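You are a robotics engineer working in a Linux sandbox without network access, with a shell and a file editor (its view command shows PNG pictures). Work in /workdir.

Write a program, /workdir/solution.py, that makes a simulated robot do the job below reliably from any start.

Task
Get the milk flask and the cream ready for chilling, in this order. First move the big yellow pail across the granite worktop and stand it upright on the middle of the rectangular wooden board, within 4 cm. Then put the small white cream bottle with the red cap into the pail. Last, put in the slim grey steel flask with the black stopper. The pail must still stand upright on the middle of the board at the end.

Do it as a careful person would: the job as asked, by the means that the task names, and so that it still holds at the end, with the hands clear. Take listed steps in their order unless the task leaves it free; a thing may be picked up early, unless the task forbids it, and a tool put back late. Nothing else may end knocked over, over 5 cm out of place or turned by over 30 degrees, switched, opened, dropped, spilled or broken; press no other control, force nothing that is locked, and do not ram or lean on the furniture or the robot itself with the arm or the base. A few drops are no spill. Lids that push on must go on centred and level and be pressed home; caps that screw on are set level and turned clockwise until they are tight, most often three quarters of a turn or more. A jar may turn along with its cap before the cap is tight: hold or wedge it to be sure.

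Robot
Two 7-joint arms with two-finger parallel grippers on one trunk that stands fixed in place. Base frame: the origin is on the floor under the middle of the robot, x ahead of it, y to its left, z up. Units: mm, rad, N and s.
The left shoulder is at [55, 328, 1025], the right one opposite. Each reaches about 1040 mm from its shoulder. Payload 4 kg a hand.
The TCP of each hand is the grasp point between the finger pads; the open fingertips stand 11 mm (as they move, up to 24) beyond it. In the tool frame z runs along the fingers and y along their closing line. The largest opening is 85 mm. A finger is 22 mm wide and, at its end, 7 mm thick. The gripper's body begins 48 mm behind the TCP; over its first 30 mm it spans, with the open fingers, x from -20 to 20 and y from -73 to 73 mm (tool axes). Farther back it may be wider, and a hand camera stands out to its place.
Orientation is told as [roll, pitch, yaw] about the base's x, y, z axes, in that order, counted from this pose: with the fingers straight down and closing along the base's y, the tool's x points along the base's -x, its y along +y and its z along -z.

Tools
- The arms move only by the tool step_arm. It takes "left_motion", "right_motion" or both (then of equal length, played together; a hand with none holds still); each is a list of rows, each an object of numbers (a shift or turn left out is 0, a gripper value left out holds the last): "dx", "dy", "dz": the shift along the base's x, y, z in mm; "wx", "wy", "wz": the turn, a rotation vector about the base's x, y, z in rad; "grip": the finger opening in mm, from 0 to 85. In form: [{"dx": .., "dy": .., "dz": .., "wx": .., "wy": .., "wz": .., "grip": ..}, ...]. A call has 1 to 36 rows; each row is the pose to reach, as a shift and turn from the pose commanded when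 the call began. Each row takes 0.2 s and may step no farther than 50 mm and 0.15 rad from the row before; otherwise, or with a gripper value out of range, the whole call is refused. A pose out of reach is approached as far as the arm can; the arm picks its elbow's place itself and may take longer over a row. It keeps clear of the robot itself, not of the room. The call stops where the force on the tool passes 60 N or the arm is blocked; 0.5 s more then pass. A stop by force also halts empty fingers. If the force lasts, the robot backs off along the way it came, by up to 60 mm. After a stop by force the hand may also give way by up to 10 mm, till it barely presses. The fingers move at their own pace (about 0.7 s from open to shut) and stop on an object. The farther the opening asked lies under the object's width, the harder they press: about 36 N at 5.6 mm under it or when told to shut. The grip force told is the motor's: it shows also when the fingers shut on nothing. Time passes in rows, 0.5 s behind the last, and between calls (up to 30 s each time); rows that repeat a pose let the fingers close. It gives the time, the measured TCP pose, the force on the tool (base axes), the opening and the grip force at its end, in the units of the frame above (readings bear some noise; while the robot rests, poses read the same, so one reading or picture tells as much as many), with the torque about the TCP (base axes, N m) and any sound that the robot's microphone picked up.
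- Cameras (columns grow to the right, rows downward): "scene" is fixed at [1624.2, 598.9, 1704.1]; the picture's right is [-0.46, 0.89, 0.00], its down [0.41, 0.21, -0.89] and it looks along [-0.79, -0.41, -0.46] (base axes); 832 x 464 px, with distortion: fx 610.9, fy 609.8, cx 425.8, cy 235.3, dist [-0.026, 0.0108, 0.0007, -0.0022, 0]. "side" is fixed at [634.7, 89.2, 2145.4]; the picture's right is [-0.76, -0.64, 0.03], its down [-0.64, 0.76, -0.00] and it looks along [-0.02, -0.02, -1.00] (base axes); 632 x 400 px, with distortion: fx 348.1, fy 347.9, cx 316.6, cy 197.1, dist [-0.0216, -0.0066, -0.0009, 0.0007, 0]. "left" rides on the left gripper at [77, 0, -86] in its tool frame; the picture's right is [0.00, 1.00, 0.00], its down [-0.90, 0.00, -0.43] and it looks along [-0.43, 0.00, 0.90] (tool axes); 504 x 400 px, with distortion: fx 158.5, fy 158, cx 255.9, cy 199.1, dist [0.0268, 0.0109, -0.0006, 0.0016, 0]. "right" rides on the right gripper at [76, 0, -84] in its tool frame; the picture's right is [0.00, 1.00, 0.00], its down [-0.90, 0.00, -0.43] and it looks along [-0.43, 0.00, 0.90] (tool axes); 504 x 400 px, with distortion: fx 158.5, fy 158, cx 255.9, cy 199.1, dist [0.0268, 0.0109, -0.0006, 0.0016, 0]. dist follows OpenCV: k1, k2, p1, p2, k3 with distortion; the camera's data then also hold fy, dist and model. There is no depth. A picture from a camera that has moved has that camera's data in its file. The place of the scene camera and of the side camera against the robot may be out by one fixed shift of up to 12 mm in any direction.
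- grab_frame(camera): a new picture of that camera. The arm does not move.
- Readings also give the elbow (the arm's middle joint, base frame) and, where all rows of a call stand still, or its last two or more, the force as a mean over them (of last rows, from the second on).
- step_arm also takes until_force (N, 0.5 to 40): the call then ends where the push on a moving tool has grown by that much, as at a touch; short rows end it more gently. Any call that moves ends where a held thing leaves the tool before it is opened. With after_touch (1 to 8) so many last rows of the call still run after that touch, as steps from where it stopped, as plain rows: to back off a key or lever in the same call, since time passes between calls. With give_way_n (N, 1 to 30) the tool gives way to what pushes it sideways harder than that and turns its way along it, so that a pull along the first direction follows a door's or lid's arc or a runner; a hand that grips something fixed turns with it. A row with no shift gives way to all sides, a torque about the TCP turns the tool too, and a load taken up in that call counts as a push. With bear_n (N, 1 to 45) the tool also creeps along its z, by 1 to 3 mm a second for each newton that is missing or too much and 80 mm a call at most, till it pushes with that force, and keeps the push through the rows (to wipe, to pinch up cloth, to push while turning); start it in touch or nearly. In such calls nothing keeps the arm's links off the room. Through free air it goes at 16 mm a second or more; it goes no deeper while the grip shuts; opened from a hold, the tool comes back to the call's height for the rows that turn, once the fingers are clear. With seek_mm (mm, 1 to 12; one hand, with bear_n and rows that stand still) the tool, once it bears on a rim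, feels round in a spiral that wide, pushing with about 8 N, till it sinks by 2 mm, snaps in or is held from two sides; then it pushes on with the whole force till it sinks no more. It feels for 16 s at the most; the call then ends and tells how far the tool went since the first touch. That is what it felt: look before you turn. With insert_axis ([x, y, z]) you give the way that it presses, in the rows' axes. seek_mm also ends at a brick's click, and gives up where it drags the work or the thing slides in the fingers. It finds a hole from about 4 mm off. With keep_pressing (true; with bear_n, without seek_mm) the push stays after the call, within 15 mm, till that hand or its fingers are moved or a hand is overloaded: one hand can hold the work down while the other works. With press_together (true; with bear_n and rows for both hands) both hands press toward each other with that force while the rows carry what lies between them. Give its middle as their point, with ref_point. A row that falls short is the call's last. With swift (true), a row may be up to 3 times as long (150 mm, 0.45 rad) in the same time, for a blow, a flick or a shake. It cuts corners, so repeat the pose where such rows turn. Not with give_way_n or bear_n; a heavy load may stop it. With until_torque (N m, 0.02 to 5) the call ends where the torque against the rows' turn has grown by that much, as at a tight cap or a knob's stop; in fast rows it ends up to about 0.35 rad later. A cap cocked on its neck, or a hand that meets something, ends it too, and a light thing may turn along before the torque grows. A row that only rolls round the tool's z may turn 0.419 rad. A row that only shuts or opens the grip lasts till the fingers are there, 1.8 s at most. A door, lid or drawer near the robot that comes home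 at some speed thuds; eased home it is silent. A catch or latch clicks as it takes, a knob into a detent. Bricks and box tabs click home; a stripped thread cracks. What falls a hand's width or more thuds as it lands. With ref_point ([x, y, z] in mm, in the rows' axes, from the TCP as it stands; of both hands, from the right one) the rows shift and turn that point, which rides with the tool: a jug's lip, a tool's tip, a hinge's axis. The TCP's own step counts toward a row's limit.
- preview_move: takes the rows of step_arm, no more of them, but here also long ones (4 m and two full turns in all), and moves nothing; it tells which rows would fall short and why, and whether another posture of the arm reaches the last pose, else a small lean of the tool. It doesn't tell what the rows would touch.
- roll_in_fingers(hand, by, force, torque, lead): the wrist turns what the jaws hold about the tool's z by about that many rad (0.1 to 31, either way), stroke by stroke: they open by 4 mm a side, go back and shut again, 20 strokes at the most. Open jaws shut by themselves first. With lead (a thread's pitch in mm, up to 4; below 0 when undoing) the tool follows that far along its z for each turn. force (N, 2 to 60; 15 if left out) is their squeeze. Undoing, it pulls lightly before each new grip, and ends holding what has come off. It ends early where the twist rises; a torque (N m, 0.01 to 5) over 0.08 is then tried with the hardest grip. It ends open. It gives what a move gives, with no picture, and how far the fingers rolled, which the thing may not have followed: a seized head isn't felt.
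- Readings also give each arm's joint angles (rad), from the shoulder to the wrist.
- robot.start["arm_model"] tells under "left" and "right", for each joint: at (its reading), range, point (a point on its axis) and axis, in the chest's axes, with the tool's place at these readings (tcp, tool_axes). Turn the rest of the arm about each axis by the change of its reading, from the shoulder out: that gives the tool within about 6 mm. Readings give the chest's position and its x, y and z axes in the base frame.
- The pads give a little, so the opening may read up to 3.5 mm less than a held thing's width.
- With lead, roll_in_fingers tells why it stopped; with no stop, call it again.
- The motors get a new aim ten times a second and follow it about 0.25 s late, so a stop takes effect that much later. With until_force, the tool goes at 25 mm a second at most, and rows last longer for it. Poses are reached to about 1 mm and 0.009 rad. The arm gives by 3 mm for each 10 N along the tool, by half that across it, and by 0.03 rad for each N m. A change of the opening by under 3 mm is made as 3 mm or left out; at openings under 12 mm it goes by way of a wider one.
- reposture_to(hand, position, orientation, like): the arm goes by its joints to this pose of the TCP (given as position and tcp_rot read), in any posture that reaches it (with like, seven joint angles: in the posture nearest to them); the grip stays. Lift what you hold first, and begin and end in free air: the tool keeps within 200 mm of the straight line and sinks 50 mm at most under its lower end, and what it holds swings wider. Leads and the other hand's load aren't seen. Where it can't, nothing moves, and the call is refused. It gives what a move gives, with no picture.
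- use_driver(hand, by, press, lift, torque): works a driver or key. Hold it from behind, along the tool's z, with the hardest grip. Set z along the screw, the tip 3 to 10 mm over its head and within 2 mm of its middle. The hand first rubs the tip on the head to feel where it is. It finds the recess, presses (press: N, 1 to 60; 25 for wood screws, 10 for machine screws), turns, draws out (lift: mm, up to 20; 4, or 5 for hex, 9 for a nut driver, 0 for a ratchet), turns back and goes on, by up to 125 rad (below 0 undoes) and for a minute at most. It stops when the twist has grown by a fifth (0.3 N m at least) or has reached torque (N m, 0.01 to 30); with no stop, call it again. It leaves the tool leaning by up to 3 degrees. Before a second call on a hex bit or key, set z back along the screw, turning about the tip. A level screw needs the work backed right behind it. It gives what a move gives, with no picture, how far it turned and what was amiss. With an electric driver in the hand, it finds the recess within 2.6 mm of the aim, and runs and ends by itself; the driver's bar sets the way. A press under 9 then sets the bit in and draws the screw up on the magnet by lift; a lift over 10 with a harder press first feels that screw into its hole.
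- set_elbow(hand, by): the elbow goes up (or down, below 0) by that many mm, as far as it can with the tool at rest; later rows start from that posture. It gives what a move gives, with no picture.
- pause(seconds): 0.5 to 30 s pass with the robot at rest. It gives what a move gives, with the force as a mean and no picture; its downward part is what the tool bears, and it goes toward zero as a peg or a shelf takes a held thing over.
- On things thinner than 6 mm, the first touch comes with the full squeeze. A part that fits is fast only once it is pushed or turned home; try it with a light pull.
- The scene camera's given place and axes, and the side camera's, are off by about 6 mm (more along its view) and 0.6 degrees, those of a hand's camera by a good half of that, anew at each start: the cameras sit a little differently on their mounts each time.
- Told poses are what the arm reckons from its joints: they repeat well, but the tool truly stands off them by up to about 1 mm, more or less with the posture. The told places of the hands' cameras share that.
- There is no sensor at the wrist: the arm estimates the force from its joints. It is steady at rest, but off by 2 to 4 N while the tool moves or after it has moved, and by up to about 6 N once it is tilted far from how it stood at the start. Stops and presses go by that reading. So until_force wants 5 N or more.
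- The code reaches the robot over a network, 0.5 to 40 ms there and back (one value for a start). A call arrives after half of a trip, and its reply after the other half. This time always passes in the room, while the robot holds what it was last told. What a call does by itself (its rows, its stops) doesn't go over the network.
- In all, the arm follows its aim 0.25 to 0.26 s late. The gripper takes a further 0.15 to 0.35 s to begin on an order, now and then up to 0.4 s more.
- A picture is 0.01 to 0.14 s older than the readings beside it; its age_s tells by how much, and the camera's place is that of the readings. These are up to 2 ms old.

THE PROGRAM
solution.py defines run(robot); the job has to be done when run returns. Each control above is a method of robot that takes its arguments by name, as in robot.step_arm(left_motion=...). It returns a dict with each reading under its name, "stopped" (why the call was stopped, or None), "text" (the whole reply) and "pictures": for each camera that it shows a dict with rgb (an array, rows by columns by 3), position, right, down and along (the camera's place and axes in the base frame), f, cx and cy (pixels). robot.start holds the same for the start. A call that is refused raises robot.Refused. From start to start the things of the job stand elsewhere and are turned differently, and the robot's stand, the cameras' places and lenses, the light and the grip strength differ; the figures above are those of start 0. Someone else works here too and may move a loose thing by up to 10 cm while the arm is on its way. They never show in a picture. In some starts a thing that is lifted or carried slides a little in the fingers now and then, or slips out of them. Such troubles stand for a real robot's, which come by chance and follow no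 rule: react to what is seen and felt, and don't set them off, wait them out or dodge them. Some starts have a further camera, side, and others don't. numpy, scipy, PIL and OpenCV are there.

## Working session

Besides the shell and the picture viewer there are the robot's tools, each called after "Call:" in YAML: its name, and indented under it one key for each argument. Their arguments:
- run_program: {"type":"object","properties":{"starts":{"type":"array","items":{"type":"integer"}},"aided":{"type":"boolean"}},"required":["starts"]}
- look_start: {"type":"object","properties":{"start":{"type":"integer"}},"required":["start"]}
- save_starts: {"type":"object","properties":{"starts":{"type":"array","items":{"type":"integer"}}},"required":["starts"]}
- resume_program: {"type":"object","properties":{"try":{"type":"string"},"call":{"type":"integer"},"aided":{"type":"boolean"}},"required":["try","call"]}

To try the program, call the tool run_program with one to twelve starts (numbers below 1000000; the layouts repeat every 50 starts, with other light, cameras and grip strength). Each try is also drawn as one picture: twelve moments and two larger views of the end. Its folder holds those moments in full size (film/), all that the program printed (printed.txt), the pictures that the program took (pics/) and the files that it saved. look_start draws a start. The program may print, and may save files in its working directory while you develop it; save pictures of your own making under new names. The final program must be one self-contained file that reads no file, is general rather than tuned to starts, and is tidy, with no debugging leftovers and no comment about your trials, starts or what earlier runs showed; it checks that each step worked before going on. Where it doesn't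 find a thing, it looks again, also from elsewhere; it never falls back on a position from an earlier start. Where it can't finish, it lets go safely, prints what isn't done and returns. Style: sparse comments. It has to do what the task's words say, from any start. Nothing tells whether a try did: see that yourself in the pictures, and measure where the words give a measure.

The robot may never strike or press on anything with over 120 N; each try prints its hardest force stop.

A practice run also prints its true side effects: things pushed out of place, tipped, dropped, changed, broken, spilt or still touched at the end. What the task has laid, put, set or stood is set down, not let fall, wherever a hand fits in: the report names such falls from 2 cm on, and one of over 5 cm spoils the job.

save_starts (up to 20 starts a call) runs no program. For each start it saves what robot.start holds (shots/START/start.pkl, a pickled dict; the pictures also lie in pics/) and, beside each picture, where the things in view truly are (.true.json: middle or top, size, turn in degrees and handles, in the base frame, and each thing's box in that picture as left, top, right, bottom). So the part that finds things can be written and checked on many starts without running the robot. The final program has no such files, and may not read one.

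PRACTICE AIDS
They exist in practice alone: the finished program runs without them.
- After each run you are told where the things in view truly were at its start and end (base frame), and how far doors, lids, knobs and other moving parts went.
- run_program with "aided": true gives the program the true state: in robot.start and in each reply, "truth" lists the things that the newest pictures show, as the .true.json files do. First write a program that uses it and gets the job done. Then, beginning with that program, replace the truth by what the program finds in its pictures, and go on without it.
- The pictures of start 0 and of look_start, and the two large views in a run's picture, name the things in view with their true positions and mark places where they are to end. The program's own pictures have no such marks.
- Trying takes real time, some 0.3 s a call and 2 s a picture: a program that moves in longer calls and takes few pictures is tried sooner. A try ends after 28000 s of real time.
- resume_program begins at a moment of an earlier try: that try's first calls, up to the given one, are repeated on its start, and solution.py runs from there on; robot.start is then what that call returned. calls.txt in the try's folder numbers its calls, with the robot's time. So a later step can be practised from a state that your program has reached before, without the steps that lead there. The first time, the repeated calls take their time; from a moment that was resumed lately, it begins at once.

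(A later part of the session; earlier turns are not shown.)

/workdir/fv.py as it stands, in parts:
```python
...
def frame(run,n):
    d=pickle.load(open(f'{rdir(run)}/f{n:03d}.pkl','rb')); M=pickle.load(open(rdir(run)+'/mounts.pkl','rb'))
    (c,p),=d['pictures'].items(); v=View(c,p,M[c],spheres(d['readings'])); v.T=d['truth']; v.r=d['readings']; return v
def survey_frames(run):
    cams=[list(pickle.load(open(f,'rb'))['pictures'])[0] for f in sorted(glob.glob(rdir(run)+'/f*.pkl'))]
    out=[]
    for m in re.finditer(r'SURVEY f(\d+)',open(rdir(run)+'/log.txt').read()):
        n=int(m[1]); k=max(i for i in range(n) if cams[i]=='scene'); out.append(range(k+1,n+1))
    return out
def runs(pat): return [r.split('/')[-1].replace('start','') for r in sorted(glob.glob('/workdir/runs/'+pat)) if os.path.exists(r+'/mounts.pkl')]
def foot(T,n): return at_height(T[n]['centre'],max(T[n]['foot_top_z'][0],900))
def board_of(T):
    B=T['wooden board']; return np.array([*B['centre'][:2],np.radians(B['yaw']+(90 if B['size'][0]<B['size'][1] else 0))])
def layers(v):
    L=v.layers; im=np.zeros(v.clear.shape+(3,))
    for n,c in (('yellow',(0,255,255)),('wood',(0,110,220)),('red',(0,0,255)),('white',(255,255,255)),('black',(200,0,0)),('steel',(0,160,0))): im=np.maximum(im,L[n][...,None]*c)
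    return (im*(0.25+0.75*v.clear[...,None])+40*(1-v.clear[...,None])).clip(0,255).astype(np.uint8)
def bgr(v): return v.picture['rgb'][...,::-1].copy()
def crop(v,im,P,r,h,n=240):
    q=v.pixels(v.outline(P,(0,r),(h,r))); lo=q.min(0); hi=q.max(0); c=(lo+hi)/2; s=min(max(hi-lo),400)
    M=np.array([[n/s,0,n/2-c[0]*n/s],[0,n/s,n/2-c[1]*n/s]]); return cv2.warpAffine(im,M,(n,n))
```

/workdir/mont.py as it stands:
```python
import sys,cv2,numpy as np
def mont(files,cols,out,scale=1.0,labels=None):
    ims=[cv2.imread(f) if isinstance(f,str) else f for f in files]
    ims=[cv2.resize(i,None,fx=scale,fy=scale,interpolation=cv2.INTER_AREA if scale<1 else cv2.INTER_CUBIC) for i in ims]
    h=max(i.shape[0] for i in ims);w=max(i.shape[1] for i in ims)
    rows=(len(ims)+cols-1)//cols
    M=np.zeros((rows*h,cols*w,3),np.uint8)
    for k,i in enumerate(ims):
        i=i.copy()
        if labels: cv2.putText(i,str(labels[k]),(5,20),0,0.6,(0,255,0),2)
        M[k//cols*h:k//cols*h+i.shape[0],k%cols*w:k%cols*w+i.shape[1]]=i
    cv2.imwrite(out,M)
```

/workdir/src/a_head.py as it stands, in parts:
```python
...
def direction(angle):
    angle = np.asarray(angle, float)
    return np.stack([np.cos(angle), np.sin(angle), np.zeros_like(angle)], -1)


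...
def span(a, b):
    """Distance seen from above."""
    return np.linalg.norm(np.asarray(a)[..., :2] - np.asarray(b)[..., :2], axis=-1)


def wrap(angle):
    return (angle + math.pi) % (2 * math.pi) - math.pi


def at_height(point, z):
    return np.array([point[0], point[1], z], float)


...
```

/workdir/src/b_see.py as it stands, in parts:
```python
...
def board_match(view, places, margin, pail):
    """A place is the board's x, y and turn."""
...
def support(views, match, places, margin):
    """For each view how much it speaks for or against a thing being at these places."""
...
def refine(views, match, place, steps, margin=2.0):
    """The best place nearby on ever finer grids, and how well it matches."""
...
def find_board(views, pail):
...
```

```bash
cd /workdir && cat src/d_arm.py src/z_debug.py fv.py build.sh dev.sh
```

```text
# ---------------------------------------------------------------- the arms

LOOKOUT_HEIGHT = WORKTOP + 430.0


class Arm:
    def __init__(self, robot, name, readings):
        self.robot, self.name, self.readings = robot, name, readings
        self.model = robot.start["arm_model"][name]
        self.shoulder = at_height(self.model["point"][0], self.model["point"][1][2]) + robot.start["chest position"]
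        self.post = self.lookout(np.clip(bearing(self.reading("position") - self.shoulder), -0.7, 0.7), 420)
        self.trail = []

    def reading(self, key):
        return np.array(self.readings[f"{self.name}_{key}"], float)

    @property
    def axes(self):
        return Rotation.from_euler("xyz", self.reading("tcp_rot")).as_matrix() @ TOOL_DOWN

    @property
    def pose(self):
        return pose_of(self.reading("position"), self.axes)

    @property
    def opening(self):
        return float(self.reading("opening"))

    @property
    def loaded(self):
        return self.opening > 3 and self.reading("grip_force") > 10

    def lookout(self, heading, distance):
        return np.array([*at_height(self.shoulder + distance * direction(heading), LOOKOUT_HEIGHT), heading, 0.75, 0.0])

    def off(self, pose):
        turn = Rotation.from_matrix(self.axes @ axes_of(pose).T).magnitude()
        return max(np.linalg.norm(self.reading("position") - pose[:3]), 150 * turn)

    def send(self, rows, **options):
        reply = self.robot.step_arm(**{f"{self.name}_motion": rows}, **options)
        self.readings.update(reply)
        return reply["stopped"]

    def grip(self, opening):
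        self.send([{"grip": float(opening)}] * 2)

    def follow(self, poses, speed, **options):
        """Runs along dense poses at this many mm a row, easing in and out; returns why it stopped, if it did."""
        places = np.vstack([self.reading("position"), poses[:, :3]])
        turns = Rotation.from_matrix(np.concatenate([[self.axes], axes_of(poses)]))
        steps = np.maximum(np.linalg.norm(np.diff(places, axis=0), axis=1),
                           300 * (turns[1:] * turns[:-1].inv()).magnitude())
        marks = np.concatenate([[0], np.cumsum(steps + 1e-6)])
        count = math.ceil(marks[-1] / speed) + 2
        pace = np.minimum(np.minimum(np.arange(1, count + 1), np.arange(count, 0, -1)) / 3, 1)
        times = np.minimum(np.cumsum(pace) / pace.sum() * marks[-1], marks[-1])
        targets = np.column_stack([np.interp(times, marks, column) for column in places.T])
        attitudes = Slerp(marks, turns)(times)
        for chunk in np.array_split(np.arange(count), math.ceil(count / 36)):
            shifts = targets[chunk] - self.reading("position")
            swings = (attitudes[chunk] * Rotation.from_matrix(self.axes).inv()).as_rotvec()
            rows = [dict(zip(("dx", "dy", "dz", "wx", "wy", "wz"), row)) for row in np.hstack([shifts, swings]).tolist()]
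            try:
                stopped = self.send(rows, **options)
            except self.robot.Refused as refusal:
                stopped = str(refusal)
            if stopped:
                self.trail.extend(poses[:np.linalg.norm(poses[:, :3] - self.reading("position"), axis=1).argmin()])
                return stopped
        self.trail.extend(poses)
        return None

    def travel(self, poses, speed=35.0):
        stopped = self.follow(poses, speed)
        if stopped or self.off(poses[-1]) > 12:
            raise Trouble(f"the {self.name} hand did not get there ({stopped or 'out of reach'})")

    def path(self, *corners):
        return within_reach(self.shoulder, polyline([self.pose, *corners], 6))

    def unfold(self):
        """Rises, spins the camera to the front the way that the last joint allows, and takes its post.

        It yields at rest in well-spread attitudes, from which the hand camera can be calibrated.
        """
        yield
        start = np.array([*self.reading("position"), bearing(self.axes[:, 0]), math.pi / 2, 0.0])
        raised = np.array([*at_height(start, WORKTOP + PAIL_HEIGHT + 70), *start[3:]])
        self.travel(polyline([start, raised]))
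        joint, way = self.reading("joint angles")[6], np.sign(self.model["axis"][6][2])
        spins = wrap(self.post[3] - start[3]) + 2 * math.pi * np.array([-1, 0, 1])
        spin = spins[np.abs(joint + way * spins).argmin()]
        for parts in ((0, 0.25, 0.5), (0.5, 0.75, 1)):
            self.travel(polyline([raised + [0, 0, 0, spin * part, 0, 0] for part in parts]), 40)
            yield
        self.travel(polyline([raised + [0, 0, 0, spin, 0, 0], self.post]), 40)
        self.square_up()
        for roll in (1.3, -1.3, 0):
            self.travel(self.path(self.post + [0, 0, 0, 0, 0, roll]), 40)
            yield

    def square_up(self):
        """At its post, turns the shoulder joints to mid-range, where they have room to both sides."""
        joints = self.reading("joint angles")
        facing = float(self.post[3] * self.model["axis"][0][2])
        if max(abs(joints[0] - facing), abs(joints[2])) > 0.5:
            with contextlib.suppress(self.robot.Refused):
                self.readings.update(self.robot.reposture_to(
                    hand=self.name, position=self.reading("position").tolist(),
                    orientation=self.reading("tcp_rot").tolist(), like=[facing, -0.2, 0.0, 1.45, 0.0, 1.1, 0.0]))

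    def fly(self, pose):
        """Goes to a pose with the hand empty, over the top of things."""
        high = BOARD_TOP + PAIL_HEIGHT + 80
        above = [np.array([*at_height(p, max(p[2], high)), *p[3:]]) for p in (self.pose, pose)]
        self.travel(self.path(*above, pose), 40)

    def park(self):
        if self.off(self.post) > 20:
            self.fly(self.post)
            self.square_up()
import pickle, time
np.set_printoptions(suppress=True, precision=1, linewidth=200)
TRUTH = {}; DBG = dict(n=0, frames=[], r={})
def log(*a): print(*[round(float(x), 2) if isinstance(x, (float, np.floating)) else x for x in a], file=open('log.txt', 'a'))
def debug_image(name, im): cv2.imwrite(f'{name}{DBG["n"]:03d}.png', im.astype(np.uint8)[::-1, ::-1])
class debug_robot:
    def __init__(s, r):
        if int(r.start['pictures']['scene']['f'] * 10) % 2: r.start['pictures'].pop('side', None)
        log('cams', list(r.start['pictures']))
        s.r = r; DBG['r'].update(r.start)
        for t in r.start.get('truth', []): TRUTH[t['name']] = t
    def __getattr__(s, k):
        f = getattr(s.r, k)
        if k in ('start', 'Refused'): return f
        def g(**kw):
            rep = f(**kw); DBG['r'].update(rep)
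            for t in rep.get('truth') or []: TRUTH[t['name']] = t
            if k == 'grab_frame':
                DBG['n'] += 1
                pickle.dump(dict(pictures=rep['pictures'], readings={k: v for k, v in DBG['r'].items() if k not in ('pictures', 'truth', 'text')}, truth=dict(TRUTH)), open(f'f{DBG["n"]:03d}.pkl', 'wb'))
            elif rep.get('stopped'): log('    stopped:', rep['stopped'][:90])
            return rep
        return g
def debug_err(n, p): return np.round((np.array(p) - TRUTH[n]['centre'])[:2]) if n in TRUTH else np.round(p)
def debug_survey(j):
    log('SURVEY f%d t%.0f' % (DBG['n'], j.readings['t']), 'off %.0f' % span(j.pail, j.board), *[f"{n[:5]} {np.round(p[:2])} e{debug_err(n, p)}" + (f" TILT{TRUTH[n]['tilt']}" if n in TRUTH and TRUTH[n]['tilt'] > 2 else '') for n, p in (('bucket', j.pail), ('wooden board', j.board), *[(b.name, f) for b, f in j.feet.items()])])
    pickle.dump(j.eyes.mounts, open('mounts.pkl', 'wb'))
def debug_track(n, p, m): log('    track f%d' % DBG['n'], n[:5], debug_err(n, p), m)
def debug_note(arm, n, tag):
    if n in TRUTH: t = TRUTH[n]; log('   ', tag, t['centre'], 'tilt', t['tilt'], t['foot_top_z'][0], 'op', arm.opening, 'F', arm.reading('contact_force'))
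def debug_hopeless(tr): return sum('nowhere' in str(t) or 'no way' in str(t) for t in tr) >= 1
import sys,time,glob,pickle,os,re
from mont import mont
for f in ('a_head','c_plan','b_see'): exec(open(f'/workdir/src/{f}.py').read())
def log(*a): pass
def debug_image(*a): pass
np.set_printoptions(suppress=True,precision=2,linewidth=200)
SH={'left':np.array([60,330,1025.]),'right':np.array([60,-330,1025.])}
def spheres(r):
    out=[]
    for n in SH:
        ax=Rotation.from_euler('xyz',r[n+'_tcp_rot']).as_matrix()@TOOL_DOWN
        out.append(arm_spheres(SH[n],pose_of(r[n+'_position'],ax),r[n+'_opening'],np.array(r[n+'_elbow'],float)))
        if r[n+'_opening']>3 and r[n+'_grip_force']>10: out.append(([r[n+'_position']],[.6*r[n+'_opening']]))
    return [np.concatenate(x) for x in zip(*out)]
def rdir(run): a,b=run.split('_'); return f'/workdir/runs/{a}_start{b}'
def frame(run,n):
    d=pickle.load(open(f'{rdir(run)}/f{n:03d}.pkl','rb')); M=pickle.load(open(rdir(run)+'/mounts.pkl','rb'))
    (c,p),=d['pictures'].items(); v=View(c,p,M[c],spheres(d['readings'])); v.T=d['truth']; v.r=d['readings']; return v
def survey_frames(run):
    cams=[list(pickle.load(open(f,'rb'))['pictures'])[0] for f in sorted(glob.glob(rdir(run)+'/f*.pkl'))]
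    out=[]
    for m in re.finditer(r'SURVEY f(\d+)',open(rdir(run)+'/log.txt').read()):
        n=int(m[1]); k=max(i for i in range(n) if cams[i]=='scene'); out.append(range(k+1,n+1))
    return out
def runs(pat): return [r.split('/')[-1].replace('start','') for r in sorted(glob.glob('/workdir/runs/'+pat)) if os.path.exists(r+'/mounts.pkl')]
def foot(T,n): return at_height(T[n]['centre'],max(T[n]['foot_top_z'][0],900))
def board_of(T):
    B=T['wooden board']; return np.array([*B['centre'][:2],np.radians(B['yaw']+(90 if B['size'][0]<B['size'][1] else 0))])
def layers(v):
    L=v.layers; im=np.zeros(v.clear.shape+(3,))
    for n,c in (('yellow',(0,255,255)),('wood',(0,110,220)),('red',(0,0,255)),('white',(255,255,255)),('black',(200,0,0)),('steel',(0,160,0))): im=np.maximum(im,L[n][...,None]*c)
    return (im*(0.25+0.75*v.clear[...,None])+40*(1-v.clear[...,None])).clip(0,255).astype(np.uint8)
def bgr(v): return v.picture['rgb'][...,::-1].copy()
def crop(v,im,P,r,h,n=240):
    q=v.pixels(v.outline(P,(0,r),(h,r))); lo=q.min(0); hi=q.max(0); c=(lo+hi)/2; s=min(max(hi-lo),400)
    M=np.array([[n/s,0,n/2-c[0]*n/s],[0,n/s,n/2-c[1]*n/s]]); return cv2.warpAffine(im,M,(n,n))
#!/bin/bash
cd /workdir/src; python3 - "$@" <<'P'
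import sys
open('../solution.py','w').write('\n\n'.join(open(f+'.py').read() for f in sys.argv[1:]))
P
./build.sh a_head c_plan b_see d_arm e_job z_debug; python3 -c "import solution"
```

```bash
cd /workdir && cat src/c_plan.py
```

```text
# ---------------------------------------------------------------- clearance and reach

def hand_spheres(opening):
    """Rows of x, y, z (tool axes) and radius that cover the hand."""
    half, tip = opening / 2, 24 - 13 * (opening / 85) ** 2
    balls = [(0, 0, z, 39) for z in range(-130, -260, -18)] + [(0, 0, -285, 48), (0, 0, -315, 54), (78, 0, -100, 20)]
    for side in (-1, 1):
        knuckle = 52 + opening / 20
        balls += [(-46, 8 * side, z, 13) for z in (-92, -110)]
        balls += [(0, 18 * side, z, 21) for z in (-68, -92)]
        balls += [(57, 28 * side, -152, 19), (0, knuckle * side, -76, 16), (0, (half + 16) * side, tip - 50, 16),
                  (0, (half + 16 + knuckle) / 2 * side, tip / 2 - 63, 16)]
        balls += [(x, (half + 4) * side, tip - back, 6) for x in (-6, 6) for back in (5, 18, 31)]
    return np.array(balls, float)


def wrist_of(poses):
    return poses[..., :3] - WRIST * axes_of(poses)[..., 2]


def forearm_slope(shoulder, poses):
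    """How steeply the forearm rises toward the wrist when the elbow is up."""
    wrist = wrist_of(poses) - shoulder
    reach = np.linalg.norm(wrist, axis=-1)
    fold = np.arccos(np.clip((FOREARM ** 2 + reach ** 2 - UPPER_ARM ** 2) / (2 * FOREARM * reach), -1, 1))
    return np.arcsin(wrist[..., 2] / reach) - fold


def arm_spheres(shoulder, poses, opening, elbow=None):
    """Centres and radii of spheres that cover the arm."""
    balls, wrist = hand_spheres(opening), wrist_of(poses)
    if elbow is None:
        slope = forearm_slope(shoulder, poses)[..., None]
        elbow = wrist - FOREARM * (direction(bearing(wrist - shoulder)) * np.cos(slope) + UP * np.sin(slope))
    parts = np.linspace(0.2, 1, 5)[:, None]
    links = [a[..., None, :] + parts * (b - a)[..., None, :] for a, b in ((wrist, elbow), (elbow, shoulder))]
    hand = poses[..., None, :3] + balls[:, :3] @ np.swapaxes(axes_of(poses), -1, -2)
    return np.concatenate([hand, *links], -2), np.concatenate([balls[:, 3], np.full(10, 54.0)])


def gap_to_pail(points, pail):
    """Distance from the pail's wall, inside or outside."""
    r, z = span(points, pail) - PAIL_FOOT, points[..., 2] - pail[2]
    lean, rise = PAIL_RIM - 3 - PAIL_FOOT, PAIL_HEIGHT - 4
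    along = np.clip((r * lean + z * rise) / (lean ** 2 + rise ** 2), 0, 1)
    return np.minimum(np.hypot(r - along * lean, z - along * rise) - 2, np.hypot(r - lean - 3, z - rise) - 5)


def gap_to_bottle(points, bottle, foot):
    r, z = span(points, foot), points[..., 2] - foot[2]
    gaps = []
    for radius, top in ((bottle.radius, bottle.shoulder + 10), (bottle.cap_radius, bottle.height)):
        out, up = r - radius, z - top
        gaps.append(np.hypot(np.maximum(out, 0), np.maximum(up, 0)) + np.minimum(np.maximum(out, up), 0))
    return np.minimum(*gaps)


@dataclass
class Scene:
    """The feet of the pail and of the bottles that have to be kept clear of."""
    pail: np.ndarray
    bottles: dict

    def without(self, bottle):
        return Scene(self.pail, {b: foot for b, foot in self.bottles.items() if b != bottle})

    def after(self, carry):
        return Scene(self.pail, {**self.bottles, carry.bottle: carry.goal})

    def in_pail(self, place):
        return span(place, self.pail) < PAIL_FOOT

    def gap(self, points):
        gaps = [gap_to_bottle(points, bottle, foot) for bottle, foot in self.bottles.items()]
        if self.pail is not None:
            gaps.append(gap_to_pail(points, self.pail))
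        return np.min(gaps + [np.full(points.shape[:-1], 999.0)], axis=0)

    def arm_gap(self, shoulder, poses, opening):
        centres, radii = arm_spheres(shoulder, poses, opening)
        return (np.minimum(self.gap(centres), centres[..., 2] - BOARD_TOP) - radii).min(-1)

    def load_gap(self, shoulder, poses, feet, bottle):
        """Clearance of an arm and the bottle that hangs in its hand, the foot at the given places."""
        axis = poses[..., :3] + bottle.grip_lead * axes_of(poses)[..., 2] - feet
        axis = axis / np.linalg.norm(axis, axis=-1, keepdims=True)
        across = direction(poses[..., 3] + math.pi / 2)
        turns = np.linspace(0, 2 * math.pi, 16, endpoint=False)[:, None]
        edge = feet[..., None, :] + bottle.radius * (
            np.cos(turns) * across[..., None, :] + np.sin(turns) * np.cross(axis, across)[..., None, :])
        core = feet[..., None, :] + np.linspace(bottle.radius, bottle.shoulder, 7)[:, None] * axis[..., None, :]
        return np.min([self.arm_gap(shoulder, poses, 2 * bottle.cap_radius), self.gap(edge).min(-1),
                       self.gap(core).min(-1) - bottle.radius], axis=0)


def spare_reach(shoulder, poses):
    return REACH - np.linalg.norm(wrist_of(poses) - shoulder, axis=-1)


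def strain(shoulder, poses):
    """Above zero where the hand is nearly in line with the forearm, so that the wrist may flip."""
    return np.clip(0.25 - forearm_slope(shoulder, poses) - poses[..., 4], 0, 0.4)


def holding(shoulder, bottle, feet, skew, pitch):
    """Poses for a bottle gripped at this pitch, swung out only as far as the reach demands.

    Returns the poses and the bottle's tilt; skew is the heading against the line from the shoulder.
    """
    away = feet - shoulder
    heading = bearing(away) + skew
    ahead = direction(heading)
    back = (WRIST + bottle.grip_lead) * np.cos(pitch)
    rise = (WRIST + bottle.grip_lead) * np.sin(pitch) + bottle.grip_height
    lever, out = np.hypot(back, rise), (away * ahead).sum(-1)
    cosine = ((away ** 2).sum(-1) + lever ** 2 - REACH ** 2) / (2 * lever * np.hypot(out, away[..., 2]))
    tilt = np.arctan2(rise, back) + np.arctan2(away[..., 2], out) - np.arccos(np.clip(cosine, -1, 1))
    tilt = np.maximum(tilt, 0) + (cosine > 1)
    cap = feet + bottle.grip_height * (UP * np.cos(tilt)[..., None] - ahead * np.sin(tilt)[..., None])
    poses = np.concatenate([cap, np.stack(np.broadcast_arrays(heading, pitch - tilt, 0.0), -1)], -1)
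    poses[..., :3] -= bottle.grip_lead * axes_of(poses)[..., 2]
    return poses, tilt


def within_reach(shoulder, poses):
    """The poses with the hand levelled as far as it takes to reach them."""
    poses = np.array(poses, float)
    for _ in range(60):
        poses[..., 4] -= 0.01 * (spare_reach(shoulder, poses) < -0.5)
    return poses


def backed_off(poses, distance):
    """The poses drawn back from a grip, a little steeper than along the fingers."""
    slope = poses[..., 4, None] + 0.2
    way = UP * np.sin(slope) - direction(poses[..., 3]) * np.cos(slope)
    return poses + distance * np.concatenate([way, np.zeros_like(way)], -1)


# ---------------------------------------------------------------- planning

PITCHES = np.radians(np.arange(15.0, 78.0, 2.0))
PAIL_SPOTS = np.concatenate([radius * direction(np.radians(np.arange(0, 360, 12))) for radius in (30, 42, 49, 55)])
SAFE_GAP = 8.0
HOPELESS = -50.0
LIFT = 50.0


@dataclass
class Carry:
    """One move of a bottle: which arm grips it how, and where it is let go."""
    bottle: Bottle
    arm: "Arm"
    pitch: float
    goal: np.ndarray
    goal_skew: float
    merit: float
    grip_skew: float = 0.0


def worth(room):
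    """What a gap is worth: no more beyond ample room, and much less when it gets tight."""
    return np.minimum(room, 18) - 3 * np.maximum(SAFE_GAP - room, 0)


def grip_options(shoulder, bottle, foot, scene):
    """For each pitch the best skew at which to grip or stand a bottle here, and its merit."""
    skews = np.radians(np.arange(-48, 49, 8))
    poses, _ = holding(shoulder, bottle, foot, skews, PITCHES[:, None])
    _, tilt = holding(shoulder, bottle, foot + 2 * direction(bearing(foot - shoulder)), skews, PITCHES[:, None])
    scene = scene.without(bottle)
    room = np.min([scene.arm_gap(shoulder, backed_off(poses, back), bottle.opening) for back in (0, 30, 70, 130)], 0)
    merit = worth(room) + 8 - 4 * np.abs(skews) - 20 * strain(shoulder, poses) - 1000 * (tilt > 0)
    return skews[merit.argmax(1)], merit.max(1)


def stow_options(shoulder, bottle, scene):
    """For each pitch and spot in the pail the merit, skew and height at which to let a bottle go.

    The height is above zero only where the hand does not fit in deep enough to stand the bottle.
    """
    skews = np.radians([-12, -6, 0, 6, 12])
    scene = scene.without(bottle)
    feet = (scene.pail + PAIL_SPOTS + UP * PAIL_FLOOR)[None, :, None]
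    best = np.full((3, len(PITCHES), len(PAIL_SPOTS)), -1000.0)
    if span(shoulder, scene.pail) > REACH + WRIST - 80:
        return best
    _, swing = holding(shoulder, bottle, feet + UP * PAIL_HEIGHT, 0.0, PITCHES[:, None, None])
    unease = 4 * np.abs(skews) + 6 * np.abs(PITCHES - 0.7)[:, None, None] + 40 * np.maximum(swing - 0.35, 0)
    for height in (0, 6, 12, 18, 26, 34, 42):
        gaps = [scene.gap(feet + UP * 20) - bottle.radius + 4]
        for rise in (0, 50):
            poses, tilt = holding(shoulder, bottle, feet + UP * (height + rise), skews, PITCHES[:, None, None])
            gaps.append(scene.arm_gap(shoulder, poses, 2 * bottle.cap_radius + 14) - 1000 * tilt * (rise == 0))
        merit = worth(np.min(np.broadcast_arrays(*gaps), 0)) - unease - 0.8 * height
        option = np.stack(np.broadcast_arrays(merit.max(-1), skews[merit.argmax(-1)], height))
        best = np.where(option[0] > best[0], option, best)
        if best[0].max() > 20 - 0.8 * (height + 6):
            break
    return best


def stow_carries(arms, bottle, scene, follower):
    """For each arm and pitch the best Carry into the pail that leaves a spot for the bottle that follows."""
    left_over = np.full(len(PAIL_SPOTS), 18.0)
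    if follower:
        merits = [stow_options(arm.shoulder, follower, scene.without(bottle))[0] for arm in arms]
        apart = span(PAIL_SPOTS[:, None], PAIL_SPOTS[None]) - bottle.radius - follower.radius
        left_over = np.minimum(worth(apart), np.max(merits, axis=(0, 1))).max(1)
    carries = {}
    for arm in arms:
        merit, skew, height = stow_options(arm.shoulder, bottle, scene)
        merit = 0.8 * np.minimum(merit, left_over) + 0.1 * (merit + left_over)
        carries[arm] = [Carry(bottle, arm, PITCHES[k], scene.pail + PAIL_SPOTS[i] + UP * (PAIL_FLOOR + height[k, i]),
                              skew[k, i], merit[k, i]) for k, i in enumerate(merit.argmax(1))]
    return carries


def carry_route(carry, scene):
    """Poses that take a bottle from over its place to over its goal, and their merit."""
    bottle, shoulder, goal = carry.bottle, carry.arm.shoulder, carry.goal
    start, scene = scene.bottles[bottle] + UP * LIFT, scene.without(bottle)
    if scene.in_pail(goal):
        high = scene.pail[2] + PAIL_HEIGHT + 35
        toward = direction(bearing(scene.pail - start)) * max(span(start, scene.pail) - 230, 0)
        home, inward = direction(bearing(shoulder - start)), direction(bearing(shoulder - goal))
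        routes = [[start, at_height(start + part * toward + pull * home, high), at_height(goal + short * inward, high),
                   at_height(goal + short * inward / 2, high - 110), goal + UP * 15]
                  for part, pull, short in itertools.product((1, 0.5, 0), (0, 60, 120), (0, 30, 60))]
    else:
        across = np.cross(UP, direction(bearing(goal - start)))
        end, high = at_height(goal, start[2]), WORKTOP + FLASK.height + 30
        routes = [[start, (start + end) / 2 + swerve * across, end] for swerve in (0, 50, -50, 100, -100)]
        routes.append([start, at_height(start, high), at_height(goal, high), end])
    options = []
    for corners in routes:
        feet = polyline(corners, 10)
        done = np.concatenate([[0], np.cumsum(span(feet[1:], feet[:-1]))])
        skews = np.interp(done, [0, max(done[-1] - 120, done[-1] / 2)], [carry.grip_skew, carry.goal_skew])
        poses, tilt = holding(shoulder, bottle, feet, skews, carry.pitch)
        gaps = scene.load_gap(shoulder, poses, feet, bottle)
        merit = worth(gaps.min()) + 4 - 60 * max(tilt.max() - 0.33, 0)
        options.append((merit + 0.3 * np.minimum(gaps, 30).mean() - 30 * tilt.max() - 0.1 * len(feet), poses, merit))
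    return max(options, key=lambda option: option[0])[1:]


def best_carry(carries, scene):
    """The best of these carries, given by arm and pitch, once the grip and the way are taken into account."""
    options = []
    for arm, by_pitch in carries.items():
        bottle = by_pitch[0].bottle
        for carry, skew, merit in zip(by_pitch, *grip_options(arm.shoulder, bottle, scene.bottles[bottle], scene)):
            options.append(replace(carry, grip_skew=skew, merit=min(merit, carry.merit) + 0.01 * merit))
    options.sort(key=lambda option: -option.merit)
    best = None
    for carry in options[:3]:
        if best is None or carry.merit > max(best.merit + 1, HOPELESS):
            carry.merit = min(carry.merit, carry_route(carry, scene)[1])
            best = carry if best is None or carry.merit > best.merit else best
    return best


def worktop_carries(arms, bottle, spots, hopes, now, later):
    """Carries to spread-out free spots of the worktop, the most hopeful first; a spot is x, y, z and its free radius."""
    places, free = spots[:, :3], spots[:, 3] - bottle.radius
    for scene in (now, later):
        free = np.minimum(free, scene.without(bottle).gap(places + UP * 100) - bottle.radius - 30)
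        free = np.minimum(free, span(places, scene.pail) - PAIL_RIM - bottle.radius - 30)
    cost = 0.4 * np.maximum(25 - free, 0) + 0.04 * np.maximum(span(places, now.bottles[bottle]) - 400, 0)
    open_way = span(np.linspace(places, now.bottles[bottle], 8), now.pail).min(0) > PAIL_FOOT
    hopes = np.where((free > 6) & open_way, hopes - cost, -math.inf)
    for _ in range(10):
        if not (hopes > HOPELESS).any():
            return
        i = hopes.argmax()
        hopes[span(places, places[i]) < 40] = -math.inf
        carries = {arm: [Carry(bottle, arm, pitch, places[i], skew, merit - 6 * abs(pitch - 0.7))
                         for pitch, skew, merit in zip(PITCHES, *grip_options(arm.shoulder, bottle, places[i], now))]
                   for arm in arms}
        carry = best_carry(carries, now)
        if carry.merit > SAFE_GAP:
            yield carry, cost[i]


def plan_bottle(arms, bottle, follower, find_spots, now, later, slack):
    """The next Carry toward getting a bottle into the pail, with the pail as it is now and as it will stand.

    That is straight into the pail if it can be, else to a spot that the better arm reaches; if the
    follower is in the way of both, it is stood aside first.
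    """
    stows = stow_carries(arms, bottle, later, follower)
    good = min(max(carry.merit for carry in itertools.chain(*stows.values())) - 4, 10) - slack
    direct = best_carry(stows, later)
    if direct.merit >= good:
        return direct
    spots = find_spots()
    places = spots[:, :3]
    hopes = np.full(len(places), -math.inf)
    for carry in itertools.chain(*stows.values()):
        shoulder = carry.arm.shoulder
        _, tilt = holding(shoulder, bottle, places + 12 * direction(bearing(places - shoulder)), 0.0, carry.pitch)
        hopes = np.maximum(hopes, np.where(tilt == 0, carry.merit - 0.01 * span(places, shoulder), -math.inf))

    def best_way(now, later):
        best = best_carry(stows, later)
        for relay, cost in worktop_carries(arms, bottle, spots, hopes, now, later):
            relay.merit = min(relay.merit, best_carry(stows, later.after(relay)).merit) - cost - 2
            best = max(best, relay, key=lambda carry: carry.merit)
            if best.merit >= good + 1:
                break
        return best

    best = best_way(now, later)
    if best.merit < good - 2 and follower:
        nearest = np.min([span(places, arm.shoulder) for arm in arms], axis=0)
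        aside = 0.1 * np.minimum(span(places, now.bottles[bottle]), 200) - 0.02 * nearest
        for carry, cost in worktop_carries(arms, follower, spots, aside, now, later):
            carry.merit = min(carry.merit, best_way(now.after(carry), later.after(carry)).merit) - cost - 2
            best = max(best, carry, key=lambda carry: carry.merit)
            if best.merit >= good:
                break
    if best.merit < HOPELESS:
        raise Trouble(f"there is no way to get at the {bottle.name}")
    return best


@dataclass
class Haul:
    """One move of the pail: how and where its rim is pinched, and where that point of the rim ends."""
    arm: "Arm"
    pitch: float
    depth: float
    sag: float  # how far the hanging pail turns in the pads
    sense: int
    azimuth: float = 0.0
    goal_azimuth: float = 0.0

    def pose(self, foot, azimuth, hanging=False):
        """The hand at the rim; it leans against the sag to keep a hanging pail level."""
        out = direction(azimuth)
        along = self.sense * np.cross(UP, out)
        lean = PAIL_TAPER + self.sag * hanging
        wall = out * math.sin(lean) + UP * math.cos(lean)
        x = along * math.sin(self.pitch) + wall * math.cos(self.pitch)
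        z = along * math.cos(self.pitch) - wall * math.sin(self.pitch)
        position = foot + out * (PAIL_RIM + 1) - 4 * along + UP * (PAIL_HEIGHT - self.depth)
        return pose_of(position, np.column_stack([x, np.cross(z, x), z]))


RIM_GRIPS = ((0.87, 18.0, 0.19), (0.79, 15.0, 0.21), (0.70, 11.0, 0.26))  # pitch, depth, sag
PAIL_LIFT = 60.0


def plan_haul(arms, foot, spout, goal, bottles):
    """Pinches the rim between the bail's lugs and the spout, as steeply as the reach allows."""
    def comfort(haul, place, azimuth):
        shoulder = haul.arm.shoulder
        poses = np.array([haul.pose(place, azimuth), haul.pose(at_height(place, BOARD_TOP + 25), azimuth, True)])
        skew = np.abs(wrap(poses[0, 3] - bearing(place - shoulder)))
        spare = spare_reach(shoulder, poses).min()
        if spare < 0 or skew > 1.4 or Scene(None, bottles).arm_gap(shoulder, poses, 50).min() < 15:
            return -math.inf
        return -skew - max(20 - spare, 0) / 30 - 3 * strain(shoulder, poses).max()

    best = -math.inf, None
    for arm, grip, sense in itertools.product(arms, RIM_GRIPS, (1, -1)):
        haul = Haul(arm, *grip, sense)
        for offset in np.radians([68, 60, 50, 40, 30, -68, -60, -50, -40, -30]):
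            azimuth = spout + offset
            merit = comfort(haul, foot, azimuth) - 2 * abs(abs(offset) - 0.94) + 8 * haul.pitch
            for turn in np.radians(np.arange(-120, 121, 10)):
                if merit - 0.5 * abs(turn) > best[0]:
                    total = merit - 0.5 * abs(turn) + comfort(haul, goal, azimuth + turn)
                    if total > best[0]:
                        best = total, replace(haul, azimuth=azimuth, goal_azimuth=azimuth + turn)
    if best[1] is None:
        raise Trouble("no grip on the pail's rim is within reach")
    return best[1]
```

```bash
cd /workdir && grep -E "SURVEY|haul|TROUBLE|board vote|cams" runs/016_start105/log.txt | head -50 | cut -c1-230
```

```text
cams ['scene', 'right', 'left', 'side']
  board vote 1.91
SURVEY f16 t59 off 310 bucke [613. 418.] e[-4. -1.] woode [851. 218.] e[-3.  0.] cream [ 797. -185.] e[-2.  1.] steel [ 877. -288.] e[-5. -2.]
  board vote 2.41
haul left 0.87 -1 [88. 98.] [851.3 220.  916. ] spout err -2.0
  board vote 0.81
  board vote 0.82
SURVEY f28 t106 off 8 bucke [846. 223.] e[-4. -0.] woode [851. 217.] e[-3. -1.] cream [ 797. -186.] e[-2.  0.] steel [ 876. -288.] e[-6. -2.]
  board vote 0.92
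SURVEY f41 t161 off 8 bucke [847. 223.] e[-3. -0.] woode [851. 217.] e[-3. -1.] cream [887. 192.] e[-5.  1.] steel [ 880. -286.] e[-2. -0.]
  board vote 0.68
SURVEY f54 t217 off 65 bucke [846. 223.] e[-4. -0.] woode [848. 288.] e[-6. 70.] cream [887. 193.] e[-5.  2.] steel [ 714. -101.] e[-2. -0.]
  board vote 1.06
haul left 0.87 -1 [90. 90.] [851.4 219.5 916. ] spout err 1.0
  board vote 0.51
  board vote 0.75
SURVEY f67 t264 off 66 bucke [849. 222.] e[-4.  1.] woode [849. 288.] e[-5. 70.] cream [891. 191.] e[-4.  2.] steel [ 714. -101.] e[-2. -0.]
  board vote 0.97
haul left 0.87 -1 [90. 90.] [853.1 221.2 916. ] spout err 1.0
  board vote 0.51
  board vote 0.76
SURVEY f80 t311 off 66 bucke [851. 222.] e[-3. -0.] woode [848. 288.] e[-6. 70.] cream [893. 192.] e[-4.  2.] steel [ 714. -101.] e[-2. -0.]
  board vote 1.05
haul left 0.87 -1 [90. 90.] [853.9 221.5 916. ] spout err 0.0
  board vote 0.51
  board vote 0.8
SURVEY f93 t355 off 66 bucke [850. 222.] e[-3. -0.] woode [848. 288.] e[-6. 70.] cream [891. 192.] e[-5.  2.] steel [ 714. -101.] e[-2. -0.]
  board vote 1.05
haul left 0.87 -1 [90. 90.] [854.1 221.5 916. ] spout err 0.0
  board vote 0.48
  board vote 0.78
SURVEY f106 t401 off 67 bucke [853. 221.] e[-3. -1.] woode [848. 288.] e[-6. 70.] cream [894. 192.] e[-5.  2.] steel [ 714. -101.] e[-2.  0.]
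  board vote 0.98
haul left 0.87 -1 [100. 100.] [854.7 223.6 916. ] spout err 0.0
  board vote 0.51
  board vote 0.7
SURVEY f119 t446 off 65 bucke [852. 223.] e[-3.  0.] woode [848. 288.] e[-6. 70.] cream [893. 193.] e[-5.  2.] steel [ 714. -101.] e[-2.  0.]
  board vote 1.02
haul left 0.87 -1 [90. 90.] [854.3 222.  916. ] spout err 0.0
  board vote 0.43
  board vote 0.73
SURVEY f132 t493 off 66 bucke [849. 222.] e[-4. -0.] woode [848. 288.] e[-6. 70.] cream [890. 191.] e[-5.  1.] steel [ 714. -101.] e[-2. -0.]
  board vote 0.9
haul left 0.87 -1 [90. 90.] [851.8 219.7 916. ] spout err 0.0
  board vote 0.55
  board vote 0.79
SURVEY f145 t537 off 65 bucke [847. 222.] e[-4. -0.] woode [849. 287.] e[-5. 69.] cream [888. 191.] e[-5.  1.] steel [ 714. -101.] e[-2. -0.]
  board vote 0.94
haul left 0.87 -1 [90. 90.] [852.4 219.9 916. ] spout err 0.0
  board vote 0.45
```

```bash
cd /workdir && cat > t1.py <<'E'
from fv import *
run='016_105'
fr=survey_frames(run)
print(fr[:5])
vs=[frame(run,n) for n in fr[3]]
ims=[];lab=[]
for v in vs:
    T=v.T; b=board_of(T); p=foot(T,'bucket')
    for im in (bgr(v),layers(v)):
        ims.append(crop(v,im,at_height(b,900),260,265,300)); lab.append(v.camera)
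    print(v.camera,[np.round(board_match(v,np.array([b+[0,dy,0]]),m,p),2).ravel() for dy in (0,70) for m in (14,3)])
mont(ims,4,'v/a.png',1,lab)
E
python3 t1.py
```

```text
[range(13, 17), range(25, 29), range(37, 42), range(50, 55), range(63, 68)]
scene [array([0.49, 0.75]), array([0.21, 0.75]), array([0.17, 0.73]), array([0.06, 0.76])]
right [array([0.45, 0.78]), array([0.53, 0.78]), array([-0.17,  0.54]), array([-0.1 ,  0.54])]
left [array([0.38, 0.64]), array([0.68, 0.64]), array([0.05, 0.5 ]), array([0.02, 0.5 ])]
side [array([0.32, 0.35]), array([0.55, 0.35]), array([0.1 , 0.45]), array([-0.02,  0.45])]
left [array([0.57, 0.28]), array([0.71, 0.29]), array([0.01, 0.38]), array([0.01, 0.41])]
```

View /workdir/v/a.png

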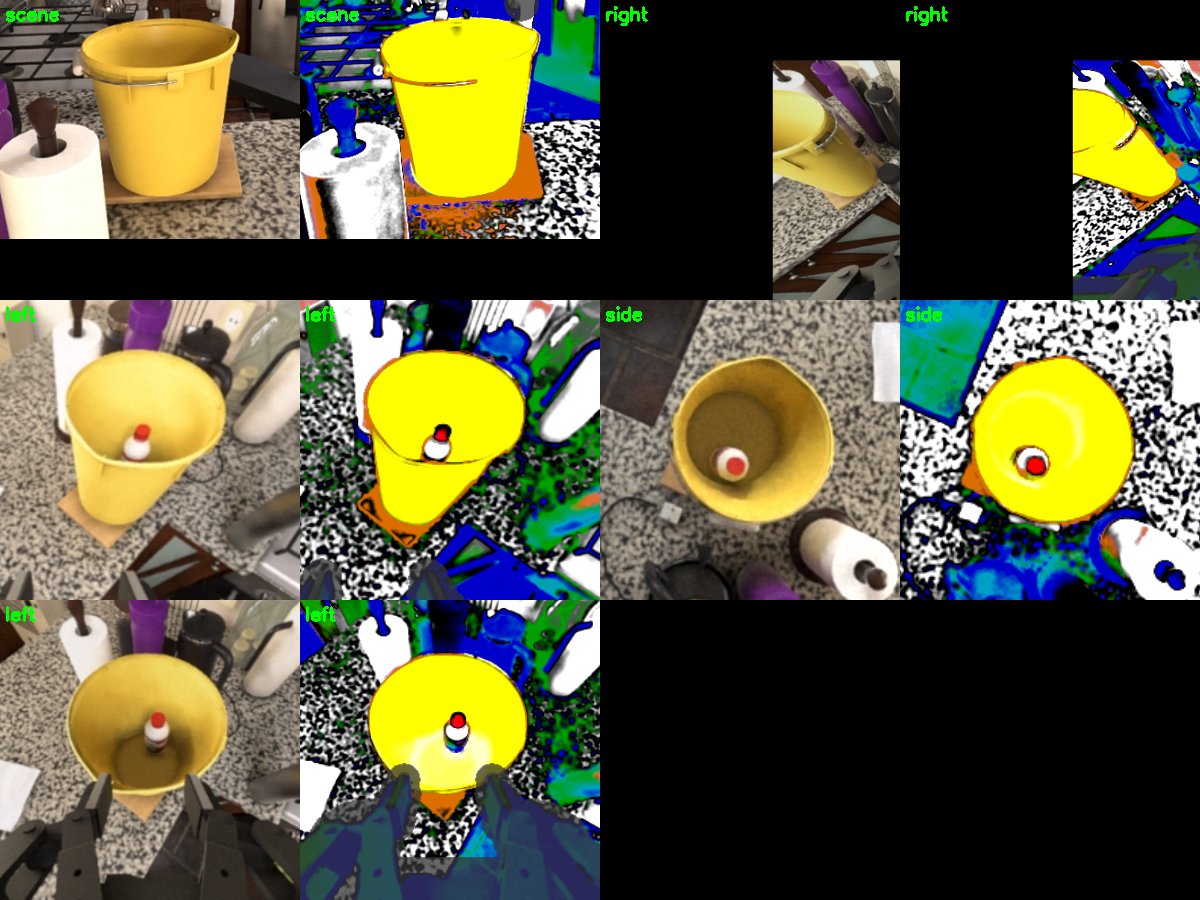

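```bash
cd /workdir && cat > t2.py <<'E'
from fv import *
rs=runs('01[56]_*')
k=int(sys.argv[1])
for run in rs[k::2]:
    for fr in survey_frames(run)[:6]:
        vs=[frame(run,n) for n in fr]
        T=vs[-1].T; b=board_of(T); p=foot(T,'bucket')
        if span(b,p)>100: continue
        match=functools.partial(board_match,pail=p)
        t=time.time(); g,sure=find_board(vs,p); t=time.time()-t
        if not sure: g=refine(vs,match,g,(8,8,.05))[0]
        r,m=refine(vs,match,b+[2,-2,0.01],(8,8,.05))
        r2,m=refine(vs,match,b+[2,-2,0.01],(3,3,.02))
        alts=[refine(vs,match,b+[*(s*50*direction(b[2])+u*50*direction(b[2]+np.pi/2))[:2],np.pi/2],(8,8,.05))[0] for s in (1,-1) for u in (1,-1)]
        sup=lambda q:support(vs,match,q[None],6).sum()
        print(run,fr[-1],len(vs),'search',np.round((g-b)[:2]),round(np.degrees(wrap(2*(g-b)[2])/2)),sure,'%.2f'%sup(g),'| local',np.round((r-b)[:2]),np.round((r2-b)[:2]),'%.2f true %.2f'%(sup(r),sup(b)),'| alt %.2f'%max(map(sup,alts)),'t%.1f'%t,flush=True)
E
(python3 t2.py 0 > o0.txt & python3 t2.py 1 > o1.txt; wait); cat o0.txt o1.txt
```

```text
015_100 27 4 search [-1.  0.] 0 True 2.08 | local [-1.  0.] [-1.  0.] 2.08 true 2.02 | alt 0.73 t1.2
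015_100 40 5 search [-1.  0.] 0 True 2.08 | local [-1.  0.] [-1. -0.] 2.11 true 1.99 | alt 0.70 t1.5
015_100 53 5 search [-1.  0.] 0 True 2.10 | local [-1.  0.] [-1.  0.] 2.09 true 2.03 | alt 0.62 t1.7
015_135 33 4 search [-3. -3.] 0 True 1.64 | local [-3. -3.] [-3. -3.] 1.64 true 1.67 | alt 0.38 t1.1
015_135 38 4 search [-4. -2.] 0 True 1.55 | local [-4. -2.] [-4. -2.] 1.55 true 1.49 | alt 0.23 t0.9
015_135 43 4 search [-3. -3.] 0 True 1.56 | local [-3. -3.] [-3. -3.] 1.57 true 1.55 | alt 0.34 t1.0
015_135 48 4 search [-4. -2.] 0 True 1.52 | local [-4. -2.] [-4. -2.] 1.51 true 1.47 | alt 0.22 t1.1
016_101 25 3 search [1. 4.] 1 True 1.16 | local [1. 4.] [1. 4.] 1.15 true 0.94 | alt 0.36 t0.9
016_101 36 4 search [2. 4.] 0 True 1.03 | local [2. 4.] [2. 4.] 1.03 true 0.93 | alt 0.48 t1.3
016_101 47 4 search [0. 3.] 1 True 1.22 | local [1. 3.] [0. 3.] 1.05 true 0.95 | alt 0.32 t1.4
016_105 28 4 search [-3. -1.] -1 True 1.33 | local [-3. -1.] [-3. -1.] 1.32 true 0.90 | alt 0.66 t1.1
016_105 41 5 search [-2. -1.] -1 True 1.50 | local [-2. -1.] [-2. -1.] 1.51 true 1.13 | alt 0.77 t1.5
016_105 54 5 search [-3. -0.] -1 True 1.20 | local [0. 5.] [-3. -0.] 0.78 true 0.74 | alt 0.64 t1.4
016_105 67 5 search [-3. -0.] 0 True 1.34 | local [-0.  4.] [-3. -1.] 0.83 true 0.94 | alt 0.76 t1.3
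016_105 80 5 search [-2.  0.] 0 True 1.31 | local [-2. -0.] [-2.  0.] 1.31 true 1.01 | alt 0.82 t1.4
016_107 28 4 search [-0.  3.] 1 True 1.27 | local [-0.  3.] [-0.  3.] 1.27 true 1.25 | alt 0.24 t1.0
016_107 41 5 search [0. 3.] 0 True 1.54 | local [1. 3.] [1. 2.] 1.54 true 1.53 | alt 0.25 t1.4
016_107 54 5 search [1. 2.] 0 True 1.82 | local [1. 2.] [1. 2.] 1.84 true 1.74 | alt 0.46 t1.5
016_110 25 3 search [-2. -0.] 1 True 1.24 | local [-2. -0.] [-2.  0.] 1.23 true 1.11 | alt 0.62 t0.8
016_110 36 4 search [-0.  1.] 1 True 1.54 | local [-0.  1.] [0. 1.] 1.54 true 1.51 | alt 0.90 t0.9
016_110 48 4 search [0. 0.] 1 True 1.55 | local [0. 0.] [0. 0.] 1.55 true 1.48 | alt 0.82 t0.9
016_110 59 4 search [-0.  1.] 1 True 1.50 | local [-0.  1.] [-0.  1.] 1.51 true 1.52 | alt 0.92 t0.9
016_135 28 4 search [-1. -2.] 0 True 1.63 | local [-1. -2.] [-1. -2.] 1.62 true 1.55 | alt 0.33 t1.1
016_135 40 4 search [-2. -2.] 0 True 1.41 | local [-2. -2.] [-2. -1.] 1.41 true 1.30 | alt 0.17 t1.2
016_135 53 5 search [-0. -1.] 1 True 2.03 | local [ 0. -2.] [-0. -2.] 2.03 true 2.06 | alt 0.53 t1.2
016_135 66 5 search [-1. -3.] 0 True 2.01 | local [-1. -3.] [-2. -4.] 2.02 true 1.97 | alt 0.50 t1.2
016_135 83 5 search [-3. -1.] 1 True 2.22 | local [-3. -1.] [-3. -1.] 2.23 true 2.13 | alt 0.37 t1.2
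015_113 39 4 search [-1. -0.] 0 True 1.21 | local [-1. -0.] [-1. -0.] 1.22 true 1.17 | alt 0.30 t1.4
015_113 52 5 search [0. 2.] 0 True 1.01 | local [0. 1.] [0. 1.] 1.03 true 1.07 | alt 0.18 t1.8
015_113 65 5 search [-4.  3.] 0 True 1.09 | local [-3.  3.] [-4.  3.] 1.09 true 1.06 | alt 0.19 t2.1
015_148 27 4 search [ 0. -0.] -1 True 2.06 | local [ 0. -0.] [ 0. -0.] 2.05 true 1.97 | alt 0.51 t1.1
015_148 40 5 search [-0.  1.] 0 True 2.61 | local [-0.  0.] [ 0. -0.] 2.69 true 2.68 | alt 0.99 t1.6
015_148 56 8 search [-2.  1.] 0 True 3.64 | local [-2.  1.] [-2.  1.] 3.64 true 3.70 | alt 1.09 t3.7
015_148 70 6 search [-1.  0.] 0 True 2.64 | local [-1.  0.] [-1.  0.] 2.64 true 2.64 | alt 0.86 t2.0
015_148 83 5 search [-0.  0.] 0 True 2.06 | local [-0.  0.] [-0. -0.] 2.08 true 1.97 | alt 0.44 t1.5
016_103 25 3 search [-1. -1.] -1 True 1.74 | local [-1. -1.] [-1. -1.] 1.74 true 1.70 | alt 0.76 t0.6
016_103 36 4 search [-1. -1.] 0 True 1.78 | local [-1. -1.] [-1. -1.] 1.78 true 1.74 | alt 0.76 t0.8
016_103 48 4 search [-0. -1.] -1 True 1.83 | local [-0. -1.] [-0. -1.] 1.83 true 1.83 | alt 0.76 t0.9
016_103 59 4 search [-1. -2.] -1 True 1.72 | local [-1. -2.] [-1. -2.] 1.72 true 1.64 | alt 0.64 t0.8
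016_106 25 3 search [1. 3.] 0 True 1.40 | local [1. 3.] [1. 3.] 1.40 true 1.46 | alt 0.37 t0.7
016_106 36 4 search [0. 3.] 1 True 1.54 | local [0. 3.] [0. 3.] 1.53 true 1.58 | alt 0.42 t0.9
016_106 48 4 search [1. 3.] 0 True 1.44 | local [1. 4.] [1. 3.] 1.44 true 1.50 | alt 0.31 t0.9
016_106 59 4 search [0. 4.] 1 True 1.56 | local [0. 4.] [0. 4.] 1.56 true 1.62 | alt 0.45 t0.9
016_121 28 4 search [-3.  1.] 0 True 1.50 | local [-3.  1.] [-2.  1.] 1.51 true 1.32 | alt 0.26 t0.6
016_121 41 5 search [-3. -0.] 0 True 1.73 | local [-3. -1.] [-2. -0.] 1.72 true 1.60 | alt 0.38 t0.7
016_121 54 5 search [-2. -1.] -1 True 1.71 | local [-3. -1.] [-2. -2.] 1.76 true 1.65 | alt 0.33 t0.8
016_147 40 4 search [ 1. -0.] 0 True 2.10 | local [ 1. -0.] [ 1. -0.] 2.10 true 2.12 | alt 0.29 t1.2
016_147 53 5 search [1. 3.] 1 True 2.06 | local [1. 2.] [1. 2.] 2.08 true 2.17 | alt 0.36 t1.5
016_147 70 5 search [1. 2.] 1 True 2.17 | local [1. 2.] [1. 2.] 2.16 true 2.24 | alt 0.39 t1.6
```

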